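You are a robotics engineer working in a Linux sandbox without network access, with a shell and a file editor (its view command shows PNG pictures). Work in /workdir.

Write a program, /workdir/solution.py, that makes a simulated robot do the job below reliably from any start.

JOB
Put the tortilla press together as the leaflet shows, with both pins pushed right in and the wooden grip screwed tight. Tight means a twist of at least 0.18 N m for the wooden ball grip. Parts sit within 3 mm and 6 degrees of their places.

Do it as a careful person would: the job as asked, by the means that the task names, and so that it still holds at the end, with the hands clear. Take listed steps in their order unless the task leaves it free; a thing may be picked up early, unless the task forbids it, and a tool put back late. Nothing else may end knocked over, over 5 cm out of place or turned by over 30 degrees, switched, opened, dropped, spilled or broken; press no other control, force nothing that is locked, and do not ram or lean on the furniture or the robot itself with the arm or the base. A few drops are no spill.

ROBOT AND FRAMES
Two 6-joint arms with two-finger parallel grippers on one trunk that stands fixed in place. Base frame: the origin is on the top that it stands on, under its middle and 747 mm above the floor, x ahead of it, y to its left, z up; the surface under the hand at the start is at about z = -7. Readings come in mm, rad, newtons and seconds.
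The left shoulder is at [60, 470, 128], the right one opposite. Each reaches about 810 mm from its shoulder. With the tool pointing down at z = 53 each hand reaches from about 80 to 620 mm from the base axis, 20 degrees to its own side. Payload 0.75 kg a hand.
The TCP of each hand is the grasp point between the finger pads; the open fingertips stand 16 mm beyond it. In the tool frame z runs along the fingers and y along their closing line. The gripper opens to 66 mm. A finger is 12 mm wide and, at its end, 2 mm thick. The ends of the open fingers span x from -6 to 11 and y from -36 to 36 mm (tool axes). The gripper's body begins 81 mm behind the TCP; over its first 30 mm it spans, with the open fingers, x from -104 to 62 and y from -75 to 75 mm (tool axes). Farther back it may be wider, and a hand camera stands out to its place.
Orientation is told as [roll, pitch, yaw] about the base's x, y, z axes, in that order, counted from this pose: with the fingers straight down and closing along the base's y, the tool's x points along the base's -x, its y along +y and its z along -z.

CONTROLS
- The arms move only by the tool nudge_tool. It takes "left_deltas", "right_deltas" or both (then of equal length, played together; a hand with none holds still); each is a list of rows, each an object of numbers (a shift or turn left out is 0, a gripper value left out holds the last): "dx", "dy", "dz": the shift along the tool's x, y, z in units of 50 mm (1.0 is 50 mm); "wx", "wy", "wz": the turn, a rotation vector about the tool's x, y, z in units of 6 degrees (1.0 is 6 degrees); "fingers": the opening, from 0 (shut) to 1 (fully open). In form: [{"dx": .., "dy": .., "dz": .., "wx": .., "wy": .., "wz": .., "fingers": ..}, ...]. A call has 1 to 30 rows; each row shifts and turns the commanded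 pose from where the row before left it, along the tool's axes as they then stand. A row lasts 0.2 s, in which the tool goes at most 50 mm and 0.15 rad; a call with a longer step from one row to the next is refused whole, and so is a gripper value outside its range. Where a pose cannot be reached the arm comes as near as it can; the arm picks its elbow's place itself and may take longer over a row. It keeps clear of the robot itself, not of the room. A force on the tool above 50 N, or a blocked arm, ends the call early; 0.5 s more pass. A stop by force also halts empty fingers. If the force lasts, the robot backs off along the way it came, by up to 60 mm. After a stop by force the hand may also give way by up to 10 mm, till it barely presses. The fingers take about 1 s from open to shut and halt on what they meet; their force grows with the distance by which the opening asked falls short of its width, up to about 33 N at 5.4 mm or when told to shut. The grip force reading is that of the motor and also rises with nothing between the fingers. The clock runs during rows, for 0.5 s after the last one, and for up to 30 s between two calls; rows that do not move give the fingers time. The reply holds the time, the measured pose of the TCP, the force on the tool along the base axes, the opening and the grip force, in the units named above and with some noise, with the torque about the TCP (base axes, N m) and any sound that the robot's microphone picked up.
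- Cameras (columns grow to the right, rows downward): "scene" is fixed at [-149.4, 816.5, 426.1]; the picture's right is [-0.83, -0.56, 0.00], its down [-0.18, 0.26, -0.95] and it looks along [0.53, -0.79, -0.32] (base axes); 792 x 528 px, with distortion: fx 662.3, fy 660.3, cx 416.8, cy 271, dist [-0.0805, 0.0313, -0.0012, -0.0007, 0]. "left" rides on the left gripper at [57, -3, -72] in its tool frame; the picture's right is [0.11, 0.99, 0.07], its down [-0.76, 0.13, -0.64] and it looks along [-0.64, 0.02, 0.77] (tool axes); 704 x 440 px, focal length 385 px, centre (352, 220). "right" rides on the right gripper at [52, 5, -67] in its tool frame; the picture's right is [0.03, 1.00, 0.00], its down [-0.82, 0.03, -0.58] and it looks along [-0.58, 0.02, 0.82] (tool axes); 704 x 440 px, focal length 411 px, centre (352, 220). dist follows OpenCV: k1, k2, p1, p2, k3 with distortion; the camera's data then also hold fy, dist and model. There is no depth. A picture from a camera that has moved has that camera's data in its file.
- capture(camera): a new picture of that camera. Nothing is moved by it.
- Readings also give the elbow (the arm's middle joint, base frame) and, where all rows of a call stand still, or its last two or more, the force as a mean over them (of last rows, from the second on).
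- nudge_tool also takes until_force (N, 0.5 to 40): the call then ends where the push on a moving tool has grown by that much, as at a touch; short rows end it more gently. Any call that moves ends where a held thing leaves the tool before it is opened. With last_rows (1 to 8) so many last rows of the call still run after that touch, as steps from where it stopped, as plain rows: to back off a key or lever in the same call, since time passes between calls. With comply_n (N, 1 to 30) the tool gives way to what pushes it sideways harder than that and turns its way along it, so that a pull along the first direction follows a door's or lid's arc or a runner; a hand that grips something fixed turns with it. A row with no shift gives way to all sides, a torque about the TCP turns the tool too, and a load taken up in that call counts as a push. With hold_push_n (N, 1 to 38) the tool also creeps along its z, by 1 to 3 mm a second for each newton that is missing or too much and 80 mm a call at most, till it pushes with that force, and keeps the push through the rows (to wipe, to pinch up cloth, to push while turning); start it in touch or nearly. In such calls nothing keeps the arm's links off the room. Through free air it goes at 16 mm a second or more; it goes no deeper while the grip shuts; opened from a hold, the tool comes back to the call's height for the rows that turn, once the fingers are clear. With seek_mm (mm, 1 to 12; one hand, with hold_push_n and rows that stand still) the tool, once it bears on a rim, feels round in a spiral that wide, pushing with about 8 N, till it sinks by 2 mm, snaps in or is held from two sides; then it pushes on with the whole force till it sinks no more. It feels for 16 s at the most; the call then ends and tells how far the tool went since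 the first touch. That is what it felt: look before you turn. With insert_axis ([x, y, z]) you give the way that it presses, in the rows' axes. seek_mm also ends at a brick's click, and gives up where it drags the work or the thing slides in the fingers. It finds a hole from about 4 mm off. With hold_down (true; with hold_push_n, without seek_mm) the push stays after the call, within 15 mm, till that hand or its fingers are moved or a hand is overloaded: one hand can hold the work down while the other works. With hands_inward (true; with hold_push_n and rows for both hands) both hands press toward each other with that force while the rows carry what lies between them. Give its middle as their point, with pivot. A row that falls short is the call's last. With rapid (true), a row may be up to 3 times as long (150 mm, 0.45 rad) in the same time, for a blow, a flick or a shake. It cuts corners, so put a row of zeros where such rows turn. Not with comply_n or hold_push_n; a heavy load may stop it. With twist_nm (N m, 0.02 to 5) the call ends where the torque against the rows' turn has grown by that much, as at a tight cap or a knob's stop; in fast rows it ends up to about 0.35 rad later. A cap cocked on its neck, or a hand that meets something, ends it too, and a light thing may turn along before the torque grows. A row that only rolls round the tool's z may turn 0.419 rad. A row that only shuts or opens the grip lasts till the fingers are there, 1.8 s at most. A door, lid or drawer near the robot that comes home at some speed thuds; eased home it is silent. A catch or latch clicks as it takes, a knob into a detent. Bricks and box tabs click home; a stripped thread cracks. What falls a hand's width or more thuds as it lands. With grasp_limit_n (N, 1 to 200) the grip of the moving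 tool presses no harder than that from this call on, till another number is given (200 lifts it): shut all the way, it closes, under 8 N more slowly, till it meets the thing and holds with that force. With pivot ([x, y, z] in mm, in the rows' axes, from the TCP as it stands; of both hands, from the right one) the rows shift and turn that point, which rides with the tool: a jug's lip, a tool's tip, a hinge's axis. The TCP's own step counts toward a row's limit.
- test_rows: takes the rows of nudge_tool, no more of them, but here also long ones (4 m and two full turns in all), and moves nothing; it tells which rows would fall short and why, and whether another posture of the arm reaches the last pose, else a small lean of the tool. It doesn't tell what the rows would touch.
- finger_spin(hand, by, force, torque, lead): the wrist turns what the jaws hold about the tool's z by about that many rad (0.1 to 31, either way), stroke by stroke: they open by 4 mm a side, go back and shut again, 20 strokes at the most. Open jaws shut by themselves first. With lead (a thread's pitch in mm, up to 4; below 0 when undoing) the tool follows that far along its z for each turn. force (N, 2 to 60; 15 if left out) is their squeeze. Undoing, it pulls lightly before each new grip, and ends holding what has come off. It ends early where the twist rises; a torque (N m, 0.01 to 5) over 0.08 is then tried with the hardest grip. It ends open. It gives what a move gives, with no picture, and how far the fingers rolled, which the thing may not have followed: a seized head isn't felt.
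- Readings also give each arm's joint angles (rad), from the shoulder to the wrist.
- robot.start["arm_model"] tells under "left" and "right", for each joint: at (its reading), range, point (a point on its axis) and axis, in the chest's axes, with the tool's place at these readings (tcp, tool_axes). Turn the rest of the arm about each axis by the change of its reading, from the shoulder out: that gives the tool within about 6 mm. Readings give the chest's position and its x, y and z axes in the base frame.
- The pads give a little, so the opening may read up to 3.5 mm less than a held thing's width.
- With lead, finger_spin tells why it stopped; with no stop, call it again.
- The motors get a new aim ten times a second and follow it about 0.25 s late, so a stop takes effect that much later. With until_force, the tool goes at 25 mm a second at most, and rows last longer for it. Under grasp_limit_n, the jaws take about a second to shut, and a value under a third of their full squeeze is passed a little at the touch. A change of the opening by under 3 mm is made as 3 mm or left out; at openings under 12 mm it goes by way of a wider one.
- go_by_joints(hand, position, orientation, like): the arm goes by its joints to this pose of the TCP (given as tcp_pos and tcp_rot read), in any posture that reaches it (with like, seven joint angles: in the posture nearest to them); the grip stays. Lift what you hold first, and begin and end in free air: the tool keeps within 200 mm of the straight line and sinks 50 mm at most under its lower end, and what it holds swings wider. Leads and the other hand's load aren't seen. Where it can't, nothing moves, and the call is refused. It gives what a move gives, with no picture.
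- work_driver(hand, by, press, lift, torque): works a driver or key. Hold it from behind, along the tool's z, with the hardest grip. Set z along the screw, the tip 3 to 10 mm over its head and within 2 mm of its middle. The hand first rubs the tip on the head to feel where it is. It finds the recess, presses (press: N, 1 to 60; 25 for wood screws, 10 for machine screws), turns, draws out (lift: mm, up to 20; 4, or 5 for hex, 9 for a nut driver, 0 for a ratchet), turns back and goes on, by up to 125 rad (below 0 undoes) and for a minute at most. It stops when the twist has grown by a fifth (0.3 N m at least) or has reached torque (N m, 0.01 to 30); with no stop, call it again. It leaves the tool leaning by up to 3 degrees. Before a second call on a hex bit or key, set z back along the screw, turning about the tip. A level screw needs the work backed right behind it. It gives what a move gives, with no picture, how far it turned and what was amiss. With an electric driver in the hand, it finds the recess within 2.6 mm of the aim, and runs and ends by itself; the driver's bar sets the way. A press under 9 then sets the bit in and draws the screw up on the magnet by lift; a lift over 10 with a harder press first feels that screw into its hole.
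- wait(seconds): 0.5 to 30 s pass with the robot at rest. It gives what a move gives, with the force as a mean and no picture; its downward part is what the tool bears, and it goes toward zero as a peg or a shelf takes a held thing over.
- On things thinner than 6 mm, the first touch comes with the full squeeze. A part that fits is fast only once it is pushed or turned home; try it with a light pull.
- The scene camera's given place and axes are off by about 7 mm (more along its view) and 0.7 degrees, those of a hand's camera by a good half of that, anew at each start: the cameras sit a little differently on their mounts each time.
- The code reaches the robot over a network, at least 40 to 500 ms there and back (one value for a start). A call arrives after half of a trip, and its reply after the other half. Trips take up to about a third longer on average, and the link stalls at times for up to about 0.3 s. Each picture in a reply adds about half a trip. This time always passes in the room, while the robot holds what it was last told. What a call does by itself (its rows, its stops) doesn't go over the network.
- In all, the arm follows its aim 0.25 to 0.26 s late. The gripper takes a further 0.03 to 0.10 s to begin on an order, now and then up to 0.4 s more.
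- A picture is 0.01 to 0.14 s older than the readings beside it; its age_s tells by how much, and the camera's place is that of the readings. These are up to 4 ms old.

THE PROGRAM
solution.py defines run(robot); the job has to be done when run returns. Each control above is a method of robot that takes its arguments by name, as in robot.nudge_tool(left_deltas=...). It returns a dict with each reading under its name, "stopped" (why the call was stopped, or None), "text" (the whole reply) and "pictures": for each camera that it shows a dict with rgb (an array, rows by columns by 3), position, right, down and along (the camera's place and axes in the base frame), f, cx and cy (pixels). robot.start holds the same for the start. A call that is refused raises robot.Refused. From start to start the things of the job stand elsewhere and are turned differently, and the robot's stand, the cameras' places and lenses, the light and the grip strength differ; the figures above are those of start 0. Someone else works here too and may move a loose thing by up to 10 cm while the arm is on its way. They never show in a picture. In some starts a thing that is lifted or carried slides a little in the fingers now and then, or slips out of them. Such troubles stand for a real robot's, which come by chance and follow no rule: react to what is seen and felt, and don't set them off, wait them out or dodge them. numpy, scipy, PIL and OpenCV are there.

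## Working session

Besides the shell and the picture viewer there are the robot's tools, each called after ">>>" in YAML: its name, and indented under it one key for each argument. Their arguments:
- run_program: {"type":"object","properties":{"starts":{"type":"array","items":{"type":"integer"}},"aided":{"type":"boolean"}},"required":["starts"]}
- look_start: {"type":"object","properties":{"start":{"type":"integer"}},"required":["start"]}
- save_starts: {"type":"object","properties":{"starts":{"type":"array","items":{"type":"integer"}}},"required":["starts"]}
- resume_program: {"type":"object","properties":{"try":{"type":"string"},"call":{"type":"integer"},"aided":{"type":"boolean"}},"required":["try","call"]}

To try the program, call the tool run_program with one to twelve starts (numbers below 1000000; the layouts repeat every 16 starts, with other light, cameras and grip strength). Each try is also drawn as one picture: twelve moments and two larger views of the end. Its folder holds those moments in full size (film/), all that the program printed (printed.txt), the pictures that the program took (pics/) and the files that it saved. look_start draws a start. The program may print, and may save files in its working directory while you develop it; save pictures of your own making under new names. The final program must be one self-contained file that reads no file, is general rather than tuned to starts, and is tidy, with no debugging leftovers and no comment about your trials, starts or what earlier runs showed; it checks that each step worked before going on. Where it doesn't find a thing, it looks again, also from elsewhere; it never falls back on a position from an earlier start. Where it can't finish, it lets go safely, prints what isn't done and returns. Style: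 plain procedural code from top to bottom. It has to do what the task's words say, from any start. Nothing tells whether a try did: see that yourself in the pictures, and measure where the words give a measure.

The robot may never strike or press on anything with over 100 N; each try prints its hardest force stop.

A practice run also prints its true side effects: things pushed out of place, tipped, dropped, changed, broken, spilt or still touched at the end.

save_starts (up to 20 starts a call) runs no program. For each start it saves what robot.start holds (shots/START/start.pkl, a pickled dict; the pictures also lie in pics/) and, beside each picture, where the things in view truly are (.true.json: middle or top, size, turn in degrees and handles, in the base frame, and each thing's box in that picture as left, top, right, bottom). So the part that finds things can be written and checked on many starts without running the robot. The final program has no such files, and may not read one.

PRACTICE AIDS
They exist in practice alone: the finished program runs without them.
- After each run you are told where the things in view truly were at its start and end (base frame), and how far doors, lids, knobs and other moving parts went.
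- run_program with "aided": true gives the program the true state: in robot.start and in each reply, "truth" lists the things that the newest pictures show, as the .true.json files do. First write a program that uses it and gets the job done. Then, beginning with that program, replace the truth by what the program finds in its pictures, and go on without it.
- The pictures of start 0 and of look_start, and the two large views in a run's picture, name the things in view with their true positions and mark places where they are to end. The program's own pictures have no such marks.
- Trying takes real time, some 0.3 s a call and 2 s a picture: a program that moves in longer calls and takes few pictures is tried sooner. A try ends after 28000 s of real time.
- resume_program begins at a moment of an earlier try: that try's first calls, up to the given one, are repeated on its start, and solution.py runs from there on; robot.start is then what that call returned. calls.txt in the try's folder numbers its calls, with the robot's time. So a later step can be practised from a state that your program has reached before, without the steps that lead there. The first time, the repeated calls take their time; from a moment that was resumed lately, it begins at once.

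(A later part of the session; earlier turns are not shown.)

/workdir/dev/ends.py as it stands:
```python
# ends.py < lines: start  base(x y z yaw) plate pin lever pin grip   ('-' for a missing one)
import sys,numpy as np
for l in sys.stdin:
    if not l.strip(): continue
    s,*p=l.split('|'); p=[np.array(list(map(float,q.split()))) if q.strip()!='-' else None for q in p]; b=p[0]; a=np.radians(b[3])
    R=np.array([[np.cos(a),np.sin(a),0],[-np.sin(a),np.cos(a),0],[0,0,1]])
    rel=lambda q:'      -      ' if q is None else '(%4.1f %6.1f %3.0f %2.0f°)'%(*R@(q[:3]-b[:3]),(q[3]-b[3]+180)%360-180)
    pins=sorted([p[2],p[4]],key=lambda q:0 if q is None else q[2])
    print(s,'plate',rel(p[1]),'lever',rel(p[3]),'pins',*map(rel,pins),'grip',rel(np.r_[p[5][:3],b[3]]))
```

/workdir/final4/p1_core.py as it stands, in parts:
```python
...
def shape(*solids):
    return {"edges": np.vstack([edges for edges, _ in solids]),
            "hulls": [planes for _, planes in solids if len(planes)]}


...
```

```bash
cd /workdir/dev; python3 ends.py <<'E'
402|220 70 40 -109|233 65 41 -109|123 91 63 -109|225 69 66 -109|310 28 37 -110|320 37 86
403|270 49 40 -104|284 45 41 -104|367 13 38 -104|276 48 68 -104|167 63 64 -104|378 23 89
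404|278 48 42 -91|292 48 43 -90|382 35 39 -91|284 48 70 -91|173 38 66 -90|390 46 91
405|210 10 37 -109|223 5 38 -109|297 -31 35 -110|216 9 63 -109|116 31 59 -109|307 -22 83
406|285 44 37 -92|299 43 38 -92|184 36 61 -92|291 44 64 -91|385 30 35 -92|393 42 84
407|280 22 38 -114|293 16 39 -114|372 -31 35 -114|285 21 66 -114|179 55 62 -114|383 -23 87
409|228 -13 40 -87|242 -12 41 -86|132 -28 63 -88|234 -13 66 -87|325 -18 38 -88|332 -8 86
410|298 71 42 -97|312 69 43 -97|195 72 66 -96|303 71 69 -97|397 47 40 -97|406 59 90
411|238 63 35 -110|251 58 36 -109|137 87 59 -110|243 61 63 -110|331 18 33 -111|341 25 84
413|290 46 34 -104|304 42 35 -104|194 59 57 -104|296 45 60 -104|382 12 31 -104|391 21 79
E
cat pm.py; cat o_fin.py; head -c 1200 ../runs/062_start408/calls.txt; ls ../runs/062_start408/pics | wc -l;  ls ../runs/062_start408/pics | head -5; cat ../runs/062_start408/printed.txt | head -5
```

```text
402 plate ( 0.5   13.9   1  0°) lever (-0.7    5.1  26  0°) pins (10.4   98.8  -3 -1°) (11.7  -98.6  23  0°) grip (-1.4  105.3  46  0°)
403 plate ( 0.5   14.6   1  0°) lever (-0.5    6.1  28  0°) pins (11.5  102.8  -2  0°) (11.3 -103.3  24  0°) grip (-0.9  111.1  49  0°)
404 plate (-0.2   14.0   1  1°) lever (-0.1    6.0  28  0°) pins (11.2  104.2  -3  0°) (11.8 -104.8  24  1°) grip ( 0.0  112.0  49  0°)
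405 plate ( 0.5   13.9   1  0°) lever (-1.0    6.0  26  0°) pins (10.4   95.6  -2 -1°) (10.7  -95.7  22  0°) grip (-1.3  102.1  46  0°)
406 plate ( 0.5   14.0   1  0°) lever (-0.2    6.0  27  1°) pins (10.5  100.4  -2  0°) (11.5 -100.7  24  0°) grip (-1.8  108.0  47  0°)
407 plate ( 0.2   14.3   1  0°) lever (-1.1    5.0  28  0°) pins (11.0  105.6  -3  0°) (10.9 -105.7  24  0°) grip (-0.8  112.4  49  0°)
409 plate (-0.3   14.0   1  1°) lever ( 0.3    6.0  26  0°) pins (10.1   96.6  -2 -1°) (10.0  -96.7  23 -1°) grip ( 0.4  104.1  46  0°)
410 plate ( 0.3   14.1   1  0°) lever (-0.6    5.0  27  0°) pins (11.8  101.2  -2  0°) (11.6 -102.4  24  1°) grip (-1.3  108.7  48  0°)
411 plate ( 0.3   13.9   1  1°) lever ( 0.2    5.4  28  0°) pins (10.5  102.8  -2 -1°) (12.0 -103.1  24  0°) grip ( 0.5  109.8  49  0°)
413 plate ( 0.5   14.6   1  0°) lever (-0.5    6.1  26  0°) pins (10.7   97.5  -3  0°) (10.6  -96.3  23  0°) grip (-0.2  104.0  45  0°)
# pm.py run a-b [scale]: contact sheet of a run's own pictures
import sys,glob,cv2,numpy as np,os
r=glob.glob('/workdir/runs/%s*'%sys.argv[1])[0]; z=float(sys.argv[3]) if len(sys.argv)>3 else .25; ims=[]
for part in sys.argv[2].split(','):
  a,b=int(part.split('-')[0]),int(part.split('-')[-1])
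  for p in sorted(glob.glob(r+'/pics/*.png'),key=lambda p:int(os.path.basename(p).split('_')[0])):
    n=os.path.basename(p)[:-4]
    if a<=int(n.split('_')[0])<=b:
        im=np.ascontiguousarray(cv2.resize(((cv2.imread(p)[::-1,::-1]/255.)**.6*255).astype(np.uint8),None,fx=z,fy=z,interpolation=cv2.INTER_AREA))
        cv2.putText(im,n[:n.index('_')+2],(3,14),0,.45,(0,255,255),1); ims.append(im)
c=min(len(ims),1450//ims[0].shape[1])
while len(ims)%c: ims.append(ims[0]*0)
cv2.imwrite('/tmp/m.png',np.vstack([np.hstack(ims[i:i+c]) for i in range(0,len(ims),c)]))
from rp import *
import json
def setup(run,start):
    st=pickle.load(open('/workdir/shots/%d/start.pkl'%start,'rb'))
    class R:
        def capture(s,camera): return {'pictures':{camera:s.pic}}
    r=R(); r.start=st; W.clear(); begin(r); r.mount={h:W['est'][h+' camera'].copy() for h in HANDS}; r.dir=glob.glob('/workdir/runs/%s_start%d'%(run,start))[0]
def pic(n):
    r=W['robot']; p=glob.glob(r.dir+'/pics/%03d_*.png'%n)[0]; h='left' if 'left' in p else 'right'
    j=json.load(open(p[:-4]+'.json')); j['rgb']=cv2.imread(p)[:,:,::-1]; r.pic=j
    C=pose(j['position'],rotation_of(np.array([j['right'],j['down'],j['along']]).T))
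    W['joints']={**W['joints'],h:solve_arm(h,C@inv(r.mount[h]))}
    return _snap(h)
def aside(name):
    point=np.array((0,-25,24) if name=='plate' else (0,155,1.5))
    return (apply(inv(seat(name)),spot(name,point))-size()*point)[0]
if __name__=='__main__':
  ims=[]
  for start,b,ns in ((379,(226,45,35,-111),(643,645,647,649)),(378,(309,-17,42,-122),(799,801,803,805))):
    setup('058',start); S=[pic(n) for n in ns]
    for s in S: _see(s,s['hand'])
    assume('base',pose((b[0],b[1],b[2]-33),b[3]*DEG*Z),1,(.002,.002,.01)); W['est']['size']=1.055
    print([_see(s,'base') for s in S+S],size())
    for n in ('plate','lever','first pin','second pin'): assume(n,inv(where('base'))@seat(n),1,.015,'base')
    assume('grip',pose(size()*(STUD_TOP*Y+BOSS_TOP*Z)),1,.01,'lever')
    lib.see=_see
    for n in ('lever','plate'):
        guesses=[pose(size()*HINGE[n],swing*DEG*Z)@pose(-size()*EYE[n]) for swing in (-5,-2.5,0,2.5,5)]
        doubt=(1.5,1.5,0.5),(0.005,SLANT[n]/2,0.018),'base'
        for T,own in product(guesses,S[:2]):
            p,est,cov=try_pose(n,T,doubt,S[:2],own,25); keep=W['est']; W['est']=est
            print(n,'%.1f aside %.1f'%(p,aside(n)),miss(n),rotation_of(inv(seat(n))@where(n))/DEG); W['est']=keep
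        print(lies_right(n,S[:2]))
    for s in S[:2]: ims.append(overlay(s,[(n,W['est'],1) for n in ('base','plate')])[0])
  sheet(ims,2)
1 4.0 s nudge_tool
2 4.5 s capture
3 7.3 s nudge_tool
4 7.7 s capture
5 10.0 s nudge_tool
6 10.5 s capture
7 12.7 s nudge_tool
8 13.1 s capture
9 17.0 s nudge_tool
10 19.2 s nudge_tool
11 19.6 s capture
12 22.4 s nudge_tool
13 22.8 s capture
14 24.9 s nudge_tool
15 25.4 s capture
16 27.6 s nudge_tool
17 28.1 s capture
18 32.0 s nudge_tool
19 55.2 s nudge_tool
20 55.6 s capture
21 59.6 s nudge_tool
22 60.0 s capture
23 64.7 s nudge_tool
24 69.3 s nudge_tool
25 69.7 s capture
26 73.7 s nudge_tool
27 74.2 s capture
28 78.2 s nudge_tool
29 78.6 s capture
30 82.6 s nudge_tool
31 83.0 s capture
32 90.9 s nudge_tool
33 91.3 s capture
34 93.4 s nudge_tool
35 95.3 s nudge_tool
36 96.6 s nudge_tool
37 98.1 s nudge_tool
38 99.8 s nudge_tool
39 101.3 s nudge_tool
40 102.9 s nudge_tool
41 104.8 s nudge_tool
42 105.3 s capture
43 107.3 s nudge_tool
44 113.3 s nudge_tool
45 114.4 s nudge_tool
46 117.8 s nudge_tool
47 118.3 s capture
48 119.0 s capture
49 122.4 s nudge_tool
50 122.8 s capture
51 123.5 s capture
52 125.4 s nudge_tool
53 126.8 s nudge_tool
54 127.9 s nudge_tool
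55 129.8 s nudge_tool
56 131.1 s nudge_tool
57 131.5 s capture
58 132.2 s capture
59 134.4 s nudge_tool
60 135.7 s nudge_to786
000_left.json
000_left.png
000_right.json
000_right.png
000_scene.json
Setback: the lever doesn't lie in its place.
Setback: the grip doesn't screw tight.
Setback: the grip doesn't screw tight.
Setback: the lever is no longer where it was.
Setback: the lever is no longer where it was.
```

View /workdir/runs/062_start408/film.png

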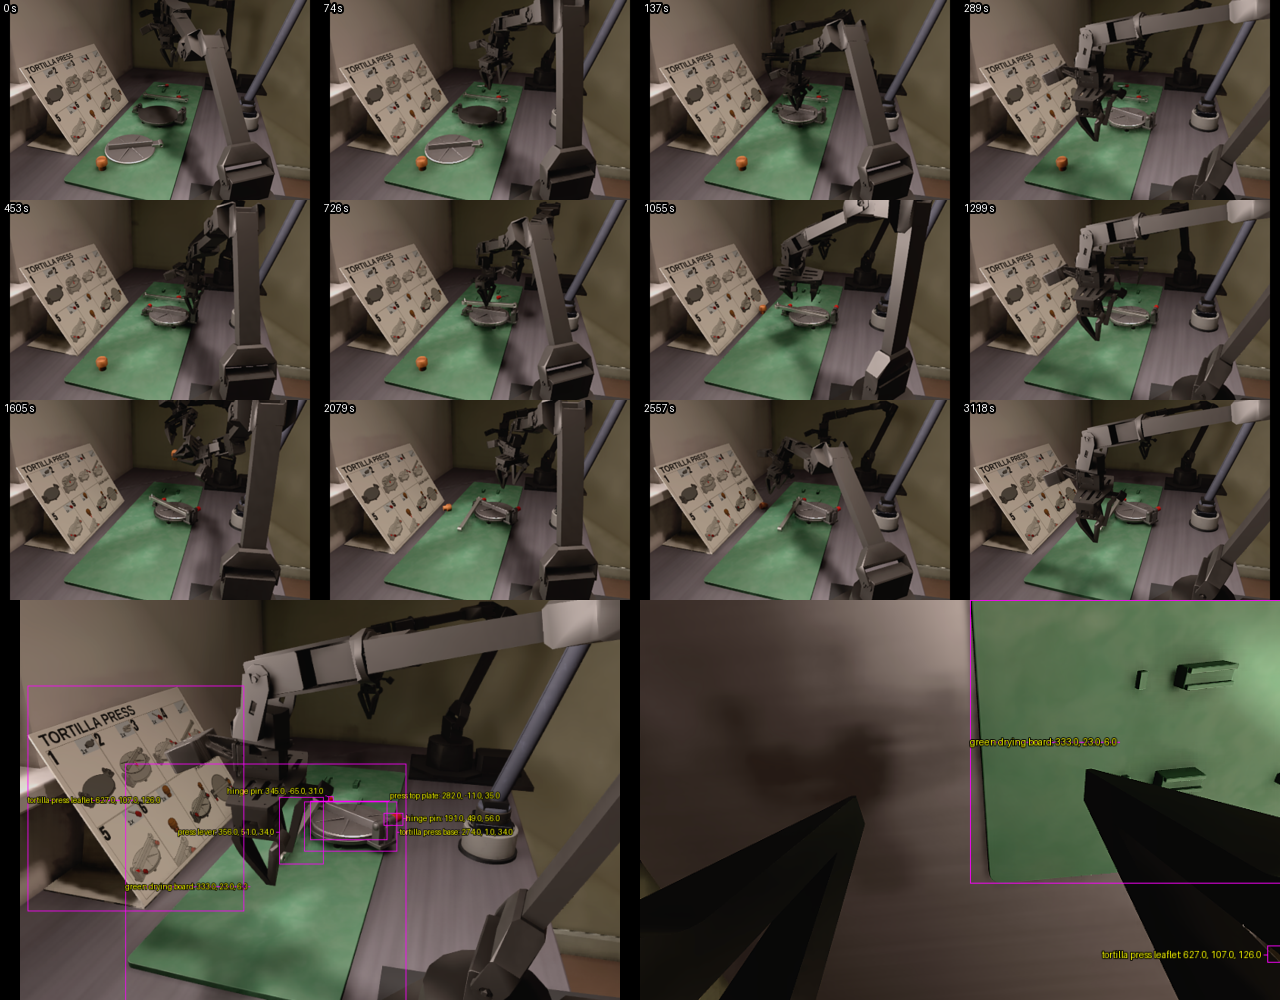

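```bash
cd /workdir/dev; sed -n 1,124p p7_pins.py; cat p5_take.py
```

```text
# ---------------------------------------------------------------- the pins

# Where the free hand may press on the plate, between its ribs; y runs toward the pin's hinge.
HOLD_DOWN_SPOTS = ((-35, 44), (-45, 38), (-52, 14), (-52, -14))


def pin_pose(name, out, roll=0):
    """A pin on its hinge's axis, that far short of being right in."""
    return seat(name) @ pose(-out * X, roll * DEG * X)


def feed(name, depth, aim):
    """Feeds the held pin's tip along a line to that depth. It never draws back to correct the
    aim, since the joints lose their way when they turn back."""
    for _ in range(10):
        x, y, z = miss(name) + shaft() * X - aim
        if x > depth or force(hand_of(name)) @ seat(name)[:3, 0] < -15:
            return
        step = 2.5 if not -5 < x < 0 or max(abs(y), abs(z)) < 0.8 else max(0, -z)
        settle(name, pin_pose(name, shaft() - x - step) @ pose(aim), size() * PIN_TIP, (0.5, 0.7, 0.7), 1)


def enter_hinge(name, roll):
    """Aims the held pin's tip at the hole, and a little around it if it meets the rim."""
    bring(name, pose((-shaft() - 20, 0, 3), roll * DEG * X))
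    for y, z in ((0, 0.4), (0, 1.3), (0, -0.6), (-0.8, 0.4), (0.8, 0.4), (0, 2.2), (0, 0.4), (0, -1.5)):
        move(name, pin_pose(name, shaft() + 15, roll), 5)
        feed(name, -7.5, (0, y, z))
        watch(name, 0.4, 0.08)
        feed(name, 3.5, (0, y, z))
        seen = watch(name, 1.2, 0.04)
        note('entered', miss(name) + shaft() * X)
        if seen and engaged(name, 2.5):
            return
    raise Setback(f"the {name} doesn't find its hole")


def watch_in_bore(name):
    """Measures the press and the held pin, knowing that the pin's shaft runs through the near ear."""
    shot = snap(hand_of(name))
    seen = see_again("base", [shot], (1.5, 1.5, 0), 0.013)
    loosen_in_hand(name, 1.5, 0.04)
    if miss(name)[0] + shaft() > 5:
        (pin, pin_basis), (base, base_basis) = (place(part, W["est"], W["joints"]) for part in (name, "base"))
        mouth = spot("base", HINGE[name] + EAR_FACE * X)
        pairs = list(product((apply(pin, apply(inv(pin), mouth) * X), spot(name, PIN_TIP)), base[:3, 1:3].T))
        jacobian = np.array([[*d, *np.cross(p, d)] for p, d in pairs]) @ (pin_basis - base_basis)
        change, W["cov"] = weigh(jacobian, np.array([(mouth - p) @ d for p, d in pairs]), 1 / 0.5 ** 2)
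        W["est"] = corrected(W["est"], change)
    return see_held(name, [shot]) and seen


def hold_down(name, newtons):
    """Presses on the plate with the free hand, as near to the pin's hinge as there is room: first
    toward the plate's stop, then down and against the pin."""
    hand, plans = OTHER[hand_of(name)], []
    nearer = pose(miss(name)[0] * seat(name)[:3, 0])
    for (x, y), swing, pitch in product(HOLD_DOWN_SPOTS, range(-50, 51, 10), (35, 42)):
        at = spot("base", (x, y * np.sign(HINGE[name][1]), 30))
        T = (pose(at, (heading(at - SHOULDER[hand]) + swing * DEG) * Z)
             @ turn((180 - pitch) * DEG * Y) @ pose(-FINGERTIP))
        plans.append((min(100 * joint_margin(hand, T), 15) + 0.15 * y - 0.01 * abs(swing)
                      + min(room_for(hand, T, 0), room_for(hand, nearer @ T, 0), 12), T))
    goal = max(plans, key=itemgetter(0))[1]
    note('hold down', apply(inv(where("base")) @ goal, FINGERTIP), round(room_for(hand, nearer @ goal, 0)))
    x, y = where("base")[:3, :2].T
    touch_down(hand, goal)
    press_down(hand, 18, 3 * y)
    for down, against in ((30, 1), (newtons, 4)):
        press_down(hand, down, against * x + np.clip(force(hand) @ y + 5, 0, 6) * y)
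    note('pressing', apply(inv(goal) @ where(hand), FINGERTIP) - FINGERTIP, force(hand))


def draw_out(name, roll):
    """Draws the held pin out of its hinge. False if it sits too tight to come."""
    for _ in range(5):
        before = -miss(name)[0]
        if before > shaft() + 3:
            return True
        move(name, pin_pose(name, before + 20, roll), 4)
        watch(name, 3, 0.06)
        note('drawn', miss(name), force(hand_of(name)))
        if -miss(name)[0] < before + 5:
            break
    ease(hand_of(name))
    return not engaged(name)


def push_home(name, roll):
    """Pushes the pin on until its head meets the ear. If it sits so tight that it takes the press
    along, the other hand holds the press. If it sticks half way, it is drawn out again.
    The soft arm sinks as it falls behind its command, so it is lifted by as much."""
    hand, presses, stalls, lag = hand_of(name), 0, 0, 0
    stood = base_state()
    for _ in range(50):
        before = -miss(name)[0]
        step = min(before + 3, 4 if stalls or before > shaft() - 18 else 6.5)
        guide(name, pin_pose(name, before - step, roll), 1.2 * (Y + Z), 0.6 * lag, 3)
        seen = watch_in_bore(name)
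        out, push = -miss(name)[0], -force(hand) @ seat(name)[:3, 0]
        lag = np.clip(step - before + out, 0, 4)
        stalls = stalls + 1 if before - out < 1 or not seen else 0
        note('  push', miss(name), round(push), base_state() / [1, 1, DEG])
        moved = base_state() - stood
        dragged = abs(wrap(moved[2])) > 2 * DEG or length(moved[:2]) > 6
        stuck = push > 40 or stalls > 8 or (presses and dragged and stalls > 2)
        seated = seen and out < 1.6 and stalls + (before < 0.5) > bool(presses)
        if seated or stuck or abs(miss(name)[1]) > 4:
            break
        unheld = not presses or (presses == 1 and force(OTHER[hand])[2] < 15)
        if unheld and out > 1.6 and (stalls > 1 or dragged):
            hold_down(name, 38 - 4 * presses)
            watch_in_bore(name)
            presses, stalls, stood = presses + 1, 0, base_state()
    home = engaged(name) and out < 10
    ease(hand)
    stays_in = bool(home or not draw_out(name, roll))
    if presses:
        ease(OTHER[hand])
    for arm in [hand] * stays_in + [OTHER[hand]] * bool(presses):
        let_go(arm)
    return home


# ---------------------------------------------------------------- taking and laying down

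TOWARD_STOP = {"plate": 0.8, "lever": -1.2}  # how far behind its hinge an eye is set down
LEEWAY = {"plate": (2.5, 3, 2.5), "lever": (3, 3.5, 2.5)}  # how far off its hinge an eye may seem to lie
OVER_EARS = 22.2  # how high over its hinge an eye passes clear of the ears
PIN_OF = {"plate": "first pin", "lever": "second pin"}


def seat(name):
    """The pose that a part has in the finished press."""
    if name == "grip":
        T = where("lever") @ pose(size() * (STUD_TOP * Y + BOSS_TOP * Z))
        return T @ turn(heading((inv(T) @ where(name))[:3, 0]) * Z)
    if name in PINS:
        return where("base") @ pose(size() * (HINGE[name] + (EAR_FACE + PIN_SHOULDER) * X), np.pi * Z)
    return where("base") @ pose(size() * (HINGE[name] - EYE[name]))


def miss(name):
    """Where a part's eye, tip or neck is from its place, in the axes that it has there."""
    point = PIN_TIP if name in PINS else EYE.get(name, ZERO)
    return apply(inv(seat(name)), spot(name, point)) - size() * point


def shaft():
    return size() * (PIN_TIP[0] - PIN_SHOULDER)


def between_ears(name):
    return length(miss(name)[1:]) < 14 and length(miss(name)[0]) < 4


def engaged(name, within=7):
    """Whether a pin's tip is in the part's hinge, or the grip's neck over the stud."""
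    if name not in W["est"] or (name == "grip" and "lever" not in W["fitted"]):
        return False
    if name in EYE:
        return between_ears(name) and engaged(PIN_OF[name])
    x, y, z = miss(name).tolist()
    if name in PINS:
        return bool(2.5 - shaft() < x < 8 and abs(y) < within and np.hypot(y, z) < min(9, x + shaft()))
    return bool(np.hypot(x, y) < within and -12 < z < 7)


def grasp(point, yaw, pitch):
    """The tool's pose in a part's axes: from above, leaning back by pitch from the heading yaw."""
    return pose(size() * np.array(point), yaw * DEG * Z) @ turn((180 - pitch) * DEG * Y) @ pose(-PAD)


def grasps_for(name, up):
    """How wide a part is where it is taken from its side up, and the grasps, each with its cost."""
    if name in PINS:
        return 17.8, [(abs(pitch - 24) / 15, grasp(-X, 0, pitch)) for pitch in (8, 16, 24, 30)]
    if name == "lever" and up[2] < 0.7:
        eighths = round(np.arctan2(up[0], up[2]) / (45 * DEG))
        lying = pose(BAR_MIDDLE * Z, eighths * 45 * DEG * Y)
        return (13, 18.2)[eighths % 2], [(abs(pitch) / 30, lying @ grasp((0, 135, 1.5), yaw, pitch))
                                         for yaw in (90, -90) for pitch in (0, 15, -15)]
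    if name in EYE:
        width, point, toward_eye = ((11.2, (0, 6, 18.9), 90) if name == "plate"
                                    else (13.2, (0, 108, -0.5), -90))
        return width, [(abs(pitch) / 30 + (yaw != toward_eye), grasp(point, yaw, pitch))
                       for yaw in (90, -90) for pitch in (0, 15, 30, -15, -30)]
    if up[2] > 0.7:
        return 31.4, [(0, grasp(21 * Z, yaw, 0) @ pose(1.5 * X)) for yaw in range(0, 360, 20)]
    if up[2] < -0.85:
        return 20.4, [(0, turn(np.pi * X) @ grasp(-5 * Z, yaw, 0)) for yaw in range(0, 360, 20)]
    lying = turn(heading(up) * Z) @ pose(3 * Z, np.pi / 2 * Y)
    return 20.4, [(0, lying @ grasp(ZERO, yaw, 0)) for yaw in (0, 180)]


def strain(hand, tool, width, posts):
    """Near zero for a pose that the arm takes with ease, and the more the tighter it gets."""
    above = raised(tool, 40)
    return (30 * max(0, 0.15 - joint_margin(hand, tool, above))
            + 0.2 * max(0, 12 - room_for(hand, tool, width), 12 - gap_to_room(*arm_balls(hand, above, width)))
            + 0.4 * max(0, 3 - gap_to(posts, *arm_balls(hand, tool, width)))
            + 0.02 * abs(joints_for(hand, tool)[5]))


def close_on(name, hand, hold, width, away=Z, gap=7):
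    """Closes the fingers on a part that is so wide, coming from the side away. If a finger lands
    on something next to the part, they come again closer to it; a pin rolls aside for them."""
    width *= size()
    for gaps in ((gap, gap), (gap - 4.5, gap - 4.5), (-2.5, 9), (9, -2.5))[:4 if name in PINS else 2]:
        travel(hand, pose(45 * away) @ where(name) @ hold)
        loosen(name, 1, 0.01 * Z)
        if not see(snap(hand), name):
            raise Setback(f"the {name} is no longer where it was")
        fingers(hand, width + sum(gaps))
        goal = where(name) @ hold @ pose((gaps[0] - gaps[1]) / 2 * Y)
        move(hand, pose(18 * away) @ goal, 8)
        for distance in (15, 10, 5, 0):
            settle(hand, pose(distance * away) @ goal, PAD, 2.5 if distance and min(gaps) > 3 else 1.3, 4)
        if (apply(where(hand), PAD) - apply(goal, PAD)) @ away < 4:
            break
        note('blocked', gaps, apply(where(hand), PAD) - apply(goal, PAD), force(hand))
        ease(hand)
    before = inv(where(hand)) @ where(name)
    fingers(hand, 0, grasp_limit_n=200)
    note('closed on', name, round(opening(hand) - width, 1), apply(before @ hold, PAD) - PAD)
    if not -4.5 < opening(hand) - width < 2.5:
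        fingers(hand, width + 14)
        if name in EYE and name not in W["fitted"]:
            del W["est"][name]
        raise Setback(f"the fingers have missed the {name}")
    pad, across = apply(before @ hold, PAD), (before @ hold)[:3, 1]
    return pose(pad * [1, 0, 1], np.cross(across, Y)) @ pose(-pad) @ before


def loosen_in_hand(name, shift, swing):
    """Allows for a held part having slid between the pads, and swung about them."""
    T = inv(W["est"][name]) @ pose(PAD)
    R = T[:3, :3]
    root = (np.block([[R, np.cross(T[:3, 3], R.T).T], [0 * R, R]])
            * [shift, shift / 3, shift, swing / 2, swing, swing / 3])
    W["cov"][SLOT[name], SLOT[name]] += root @ root.T


def note_held(name, hand, in_hand):
    assume(name, in_hand, 0, 0, hand)
    loosen_in_hand(name, 1.5, 0.04)
    W["held"][hand] = name, opening(hand)


def see_held(name, shots):
    """Fits a held part to the pictures, allowing for a bigger slide if a small one won't do."""
    for shift, swing in ((0, 0), (4, 0.15)):
        loosen_in_hand(name, shift, swing)
        if any([see(shot, name) for shot in shots]):
            return True
    return False


def upright(name):
    return name in PINS or name not in W["est"] or bool(where(name)[2, 2] > 0.7)


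def taker(name):
    """The hand that picks a part up: its usual one, unless the other is much nearer."""
    if name not in W["est"]:
        return OWNER[name]
    return min(HANDS, key=lambda hand: length(middle(name) - SHOULDER[hand])
               - (hand == OWNER[name]) * (250 if name in PINS else 40))


def worker(name):
    """The hand that fits a part. One that isn't upright is turned by passing it to the other hand."""
    hand = hand_of(name) or taker(name)
    return hand if upright(name) else OTHER[hand]


def hand_over(name):
    giver, plans = hand_of(name), []
    hand, (width, grasps) = OTHER[giver], grasps_for(name, Z)
    if name != "grip":
        grasps = [(cost + strain(hand, seat(name) @ hold, 30, obstacles(*PARTS)), hold)
                  for cost, hold in grasps]
    for tilt, spin, (cost, hold) in product((45, 90), range(0, 360, 15), grasps):
        T = (pose((290, 0, 250), SIDE[giver] * tilt * DEG * X) @ turn(spin * DEG * Z)
             @ pose(-size() * MIDDLE[name]))
        tools = {giver: tool_for(name, T), hand: T @ hold}
        gap = min(gap_between(*arm_balls(giver, tools[giver], 40), *arm_balls(hand, tools[hand], 40)),
                  *(gap_to_room(*arm_balls(arm, tools[arm] @ pose(-70 * Z), 40)) + 30 for arm in HANDS))
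        plans.append((min(gap, 12) / 8 - cost / 2 + sum(
            8 * min(joint_margin(arm, tool), 0.3) - 0.05 * abs(joints_for(arm, tool)[5])
            for arm, tool in tools.items()), T, hold))
    _, goal, hold = max(plans, key=itemgetter(0))
    move(giver, raised(where(giver), 110), 20)
    travel(name, goal)
    fingers(hand, 66)
    travel(hand, where(name) @ pose(80 * Z) @ hold)
    loosen_in_hand(name, 1, 0.05)
    see_held(name, [snap(eye) for eye in (giver, hand)])
    in_hand = close_on(name, hand, hold, width, where(name)[:3, 2])
    del W["held"][giver]
    note_held(name, hand, in_hand)
    fingers(giver, opening(giver) + 26)
    move(giver, where(giver) @ pose(-70 * Z), 12)
    park(giver)
    see_held(name, [snap(hand)])
    mark('handed over')


def take(name):
    """Grasps a part so that it can be brought to its place, and lifts it if it lies loose."""
    hand = taker(name)
    park(OTHER[hand])
    (width, grasps), posts = grasps_for(name, where(name)[2, :3]), obstacles(name)
    ends = [(where(name), posts)] + [(seat(name), posts[:0])] * (name != "grip" and upright(name))
    hold = min(grasps, key=lambda g: g[0] + sum(strain(hand, T @ g[1], width + 14, near)
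                                                for T, near in ends))[1]
    W["taken from"], loose = where(name), not engaged(name)
    note_held(name, hand, close_on(name, hand, hold, width))
    if loose and not engaged(name):
        move(hand, raised(where(hand), 30), 10)
    see_held(name, [snap(hand)])
    mark(name + ' held')
    if not upright(name):
        hand_over(name)
    return hand_of(name)


def let_go(hand):
    """Opens the fingers, if they hold a part, and lifts the hand clear."""
    if hand in W["held"]:
        name, width = W["held"].pop(hand)
        attach(name, "base" if engaged(name) else None)
        loosen(name, 2, SLANT[name] + 0.03 * Z)
        fingers(hand, width + 14)
    move(hand, raised(where(hand), 45), 12)


def see_again(name, shots, shift, swing):
    """Fits a part of the press anew, which may have shifted and swung round by about that much."""
    loosen(name, shift, swing * Z)
    return any([see(shot, name) for shot in shots])


def watch(name, shift=0.4, swing=0.015, both=False):
    """Measures the held part and the press, with its hand's camera or with both."""
    hand = hand_of(name)
    loosen_in_hand(name, shift, swing)
    shots = [snap(eye) for eye in ((OTHER[hand], hand) if both else (hand,))]
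    held, base = see_held(name, shots), see_again("base", shots, (shift, shift, 0), swing / 3)
    if name == "lever":
        see(shots[-1], "plate")
    return held and (see_again("lever", shots, 0.2, swing / 2) if name == "grip" else base)


def look_on(name, hand, inward):
    """Brings the free hand's camera to where it sees the held part meet the press, looking toward
    the middle of the press by that share."""
    target = spot("base", TALL_HINGE + STUD_TOP * Y if name == "grip" else HINGE[name] + 5 * Z)
    ahead = unit(target - SHOULDER[hand])
    if name == "grip":
        aim_camera(hand, target, heading(ahead), 22 * DEG, 240, 55)
    else:
        aim_camera(hand, target, heading(ahead + inward * unit(middle("base") - target)), 42 * DEG, 210)


def bring(name, offset):
    """Carries the held part to that offset from its place, following the press if it has been moved."""
    eye = OTHER[hand_of(name)]
    for _ in range(3):
        travel(name, seat(name) @ offset)
        if name not in PINS:
            look_on(name, eye, -0.3)
        if watch(name, 2, 0.05, name not in PINS):
            return
        locate("base", eye)
        park(eye)
        if awkwardness(base_state()[None], obstacles(*PARTS), name)[0] > 25:
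            break
    raise Setback("the base isn't where it was")


def lower_between_ears(name):
    """Brings the held part's eye down between its ears, aiming a little to either side if it lands
    on one. Gives how far aside it went in."""
    eye, over = size() * EYE[name], size() * OVER_EARS
    for aside in (0, 0, -1.4, 1.4, -2.8, 2.8):
        goal = seat(name) @ pose(aside * X)
        move(name, raised(goal, over), 6)
        settle(name, raised(goal, over), eye, (0.5, 1.2, 1.8))
        settle(name, raised(goal, 8), eye, (0.5, 1.2, 3.5), 3)
        watch(name, 0.6, 0.04, True)
        note('between', miss(name))
        if between_ears(name):
            return aside
    raise Setback(f"the {name} doesn't go between its ears")


def set_down(name, aside):
    """Lays the held part on the press, with its eye by the stop behind the ears."""
    hand, goal = hand_of(name), seat(name) @ pose(aside * X)
    move(name, raised(goal, 4), 3)
    settle(name, goal @ pose((0, TOWARD_STOP[name], 1.5)), size() * EYE[name], (1.5, 0.7, 1.5), 6)
    ease(hand)
    if name == "lever" and miss(name)[2] < 5.5:
        note('set down', miss(name), force(hand))
        bear(hand, -3.5 * goal[:3, 1])
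        note('at stop', miss(name), force(hand))
        ease(hand)
    let_go(hand)


def swung(name, degrees):
    """The plate's or the lever's pose on the base, swung aside at its hinge."""
    return pose(size() * HINGE[name], degrees * DEG * Z) @ pose(-size() * EYE[name])


def lies_right(name, shots):
    """Measures the plate or the lever on the base, where it can swing a little to either side."""
    attach(name, "base")
    guesses = [W["est"][name]] + [swung(name, degrees) for degrees in (-5, -2.5, 0, 2.5, 5)]
    doubt = (1.5, 1.5, 0.5), (0.005, SLANT[name] / 2, 0.018), "base"
    proof, W["est"], W["cov"] = max((try_pose(name, T, doubt, shots, own, 25)
                                     for T, own in product(guesses, shots)), key=itemgetter(0))
    askew = length(rotation_of(inv(seat(name)) @ where(name)))
    note('lies', name, round(proof), miss(name), rotation_of(inv(seat(name)) @ where(name)) / DEG)
    return proof > 0 and (abs(miss(name)) < LEEWAY[name]).all() and askew < 5 * DEG


def on_top(name):
    """Whether no later part has been fitted yet."""
    return not W["fitted"] & set(STEPS[STEPS.index(name) + 1:])


def inspect_press(hand):
    """Measures the base, and checks that what lies on it without a pin hasn't shifted."""
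    shots = locate("base", hand)
    for name in ("lever", "plate"):
        if name in W["fitted"] and not lies_right(name, shots) and on_top(name) and not engaged(name):
            W["fitted"].remove(name)
            raise Setback(f"the {name} has shifted")
    return shots


def lay(name):
    hand = take(name)
    if not engaged(name):
        bring(name, pose((size() * OVER_EARS + 12) * Z))
    look_on(name, OTHER[hand], 0.8)
    watch(name, 0.3, 0.01, True)
    set_down(name, 0 if between_ears(name) else lower_between_ears(name))
    shots = [snap(eye) for eye in (OTHER[hand], hand)]
    see_again("base", shots, 0.3, 0.003)
    if not lies_right(name, shots):
        raise Setback(f"the {name} doesn't lie in its place")
```

```bash
cd /workdir/dev; awk '$2>380 && $2<1100 && $4=="capture"{printf "%s(%d) ",$1,$2}' ../runs/062_start408/calls.txt; ls ../runs/062_start408/pics | grep png | sed -n 60,75p | tr '\n' ' '; cat build.py
```

```text
190(380) 192(383) 194(408) 204(426) 229(466) 231(471) 235(482) 237(487) 239(493) 241(496) 243(500) 245(503) 247(530) 258(547) 263(559) 264(560) 266(564) 267(565) 284(587) 285(587) 292(598) 293(599) 305(627) 307(632) 310(643) 312(646) 314(651) 316(653) 318(684) 329(701) 334(711) 335(711) 337(715) 338(715) 355(740) 356(740) 364(752) 365(753) 369(765) 371(770) 374(780) 386(797) 397(813) 419(842) 431(859) 434(866) 441(875) 450(886) 452(888) 454(891) 456(893) 458(895) 460(898) 462(900) 464(903) 466(905) 468(907) 474(917) 478(929) 480(933) 482(940) 484(944) 486(950) 495(964) 500(976) 501(977) 504(981) 505(981) 515(994) 516(994) 521(1006) 522(1007) 533(1031) 535(1036) 537(1041) 539(1046) 541(1055) 543(1059) 545(1065) 547(1070) 549(1076) 551(1081) 556(1097) 1083_right.png 1096_right.png 1098_right.png 1100_right.png 1102_right.png 1104_right.png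 1106_right.png 1108_right.png 1117_right.png 1122_left.png 1123_right.png 112_left.png 1132_left.png 1135_left.png 1139_right.png 1141_right.png # build.py [final | trial.py [run_dir mark]] -> solution.py
import sys,glob,pickle,base64,zlib
s='\n\n'.join(open(f).read() for f in sorted(glob.glob('/workdir/dev/p[0-9]_*.py')))
import re
if sys.argv[1:]==['final']: s=re.sub(r'(?m)^ *(note|mark)\(.*\n','',s)
else:
    s+=open('/workdir/dev/wrap.py').read()
    open('/workdir/dev/lib.py','w').write(s)
    if len(sys.argv)>2:
        m=[d for d in pickle.load(open(glob.glob('/workdir/runs/'+sys.argv[2]+'*')[0]+'/log.pkl','rb')) if d['call']=='mark' and sys.argv[3] in (d['tag'],str(d['n']))][-1]
        s+='\nBLOB=%r\n_N[0]=%d\n'%(base64.b64encode(zlib.compress(pickle.dumps(m['state']))),m['n']);print('resume at call',m['n'])
    if len(sys.argv)>1: s+=open(sys.argv[1]).read()
open('/workdir/solution.py','w').write(s);compile(s,'s','exec')
```

```bash
cd /workdir/dev; python3 pm.py 062_start408 284-293,355-365,369-371,431-474 .34
```

```text
(no output)
```

View /tmp/m.png

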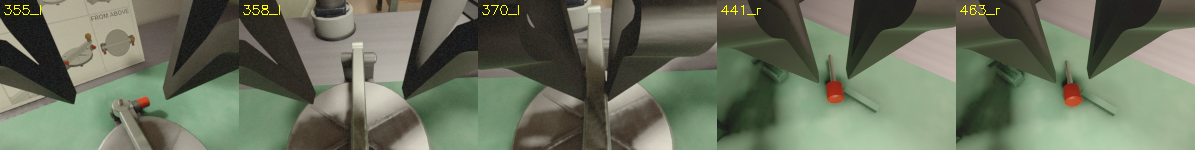

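```bash
cd /workdir/dev; cat > pc.py <<'E'
# pc.py run a-b scale [crop]: contact sheet by CALL numbers
import sys,glob,cv2,numpy as np,os
r=glob.glob('/workdir/runs/%s*'%sys.argv[1])[0]; z=float(sys.argv[3]); ims=[]
calls=[int(l.split()[0]) for l in open(r+'/calls.txt') if 'capture' in l]
pics=sorted([p for p in glob.glob(r+'/pics/*.png') if not os.path.basename(p).startswith('000_')],key=lambda p:int(os.path.basename(p).split('_')[0]))
print(len(calls),len(pics))
for part in sys.argv[2].split(','):
  a,b=int(part.split('-')[0]),int(part.split('-')[-1])
  for n,p in zip(calls,pics):
    if a<=n<=b:
        im=((cv2.imread(p)[::-1,::-1]/255.)**.6*255).astype(np.uint8)
        if len(sys.argv)>4: x0,y0,x1,y1=map(int,sys.argv[4].split(',')); im=im[y0:y1,x0:x1]
        im=np.ascontiguousarray(cv2.resize(im,None,fx=z,fy=z,interpolation=cv2.INTER_AREA if z<1 else cv2.INTER_CUBIC))
        cv2.putText(im,'%d %s'%(n,os.path.basename(p)[:-4]),(3,14),0,.45,(0,255,255),1); ims.append(im)
c=min(len(ims),1450//ims[0].shape[1])
while len(ims)%c: ims.append(ims[0]*0)
cv2.imwrite('/tmp/m.png',np.vstack([np.hstack(ims[i:i+c]) for i in range(0,len(ims),c)]))
E
python3 pc.py 062_start408 284-293,355-365,369-371,431-474 .34
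```

```text
390 390
```

View /tmp/m.png

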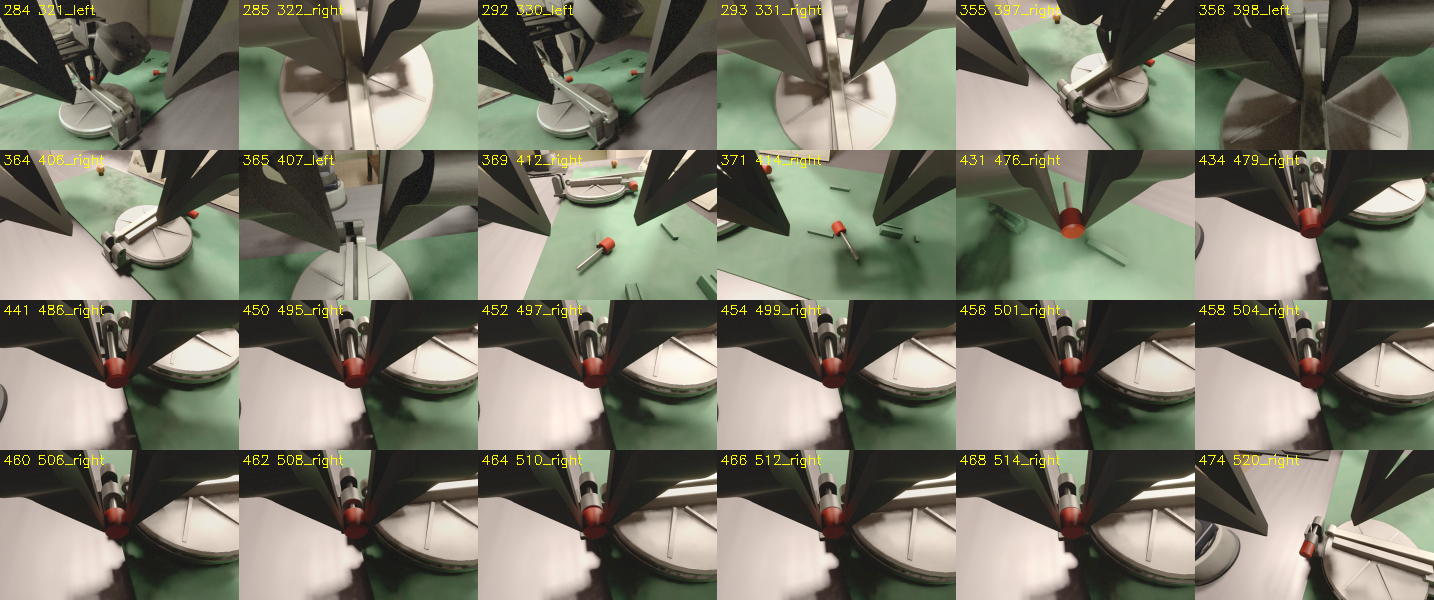

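```bash
cd /workdir/dev; python3 pc.py 062_start408 284,292,305-307,334,355-356,364-365 .68; sed -n '278,296p;350,366p' ../runs/062_start408/calls.txt | tr '\n' ';'
```

```text
390 390
278 579.0 s nudge_tool;279 580.1 s nudge_tool;280 581.4 s nudge_tool;281 583.5 s nudge_tool;282 585.2 s nudge_tool;283 586.5 s nudge_tool;284 587.0 s capture;285 587.6 s capture;286 589.4 s nudge_tool;287 590.8 s nudge_tool;288 592.9 s nudge_tool;289 594.5 s nudge_tool;290 596.0 s nudge_tool;291 597.9 s nudge_tool;292 598.4 s capture;293 599.0 s capture;294 601.5 s nudge_tool;295 602.8 s nudge_tool;296 604.3 s nudge_tool;350 733.1 s nudge_tool;351 734.4 s nudge_tool;352 736.9 s nudge_tool;353 738.4 s nudge_tool;354 739.5 s nudge_tool;355 740.0 s capture;356 740.7 s capture;357 742.5 s nudge_tool;358 743.6 s nudge_tool;359 744.7 s nudge_tool;360 745.9 s nudge_tool;361 748.6 s nudge_tool;362 750.1 s nudge_tool;363 752.0 s nudge_tool;364 752.5 s capture;365 753.1 s capture;366 761.2 s nudge_tool;
```

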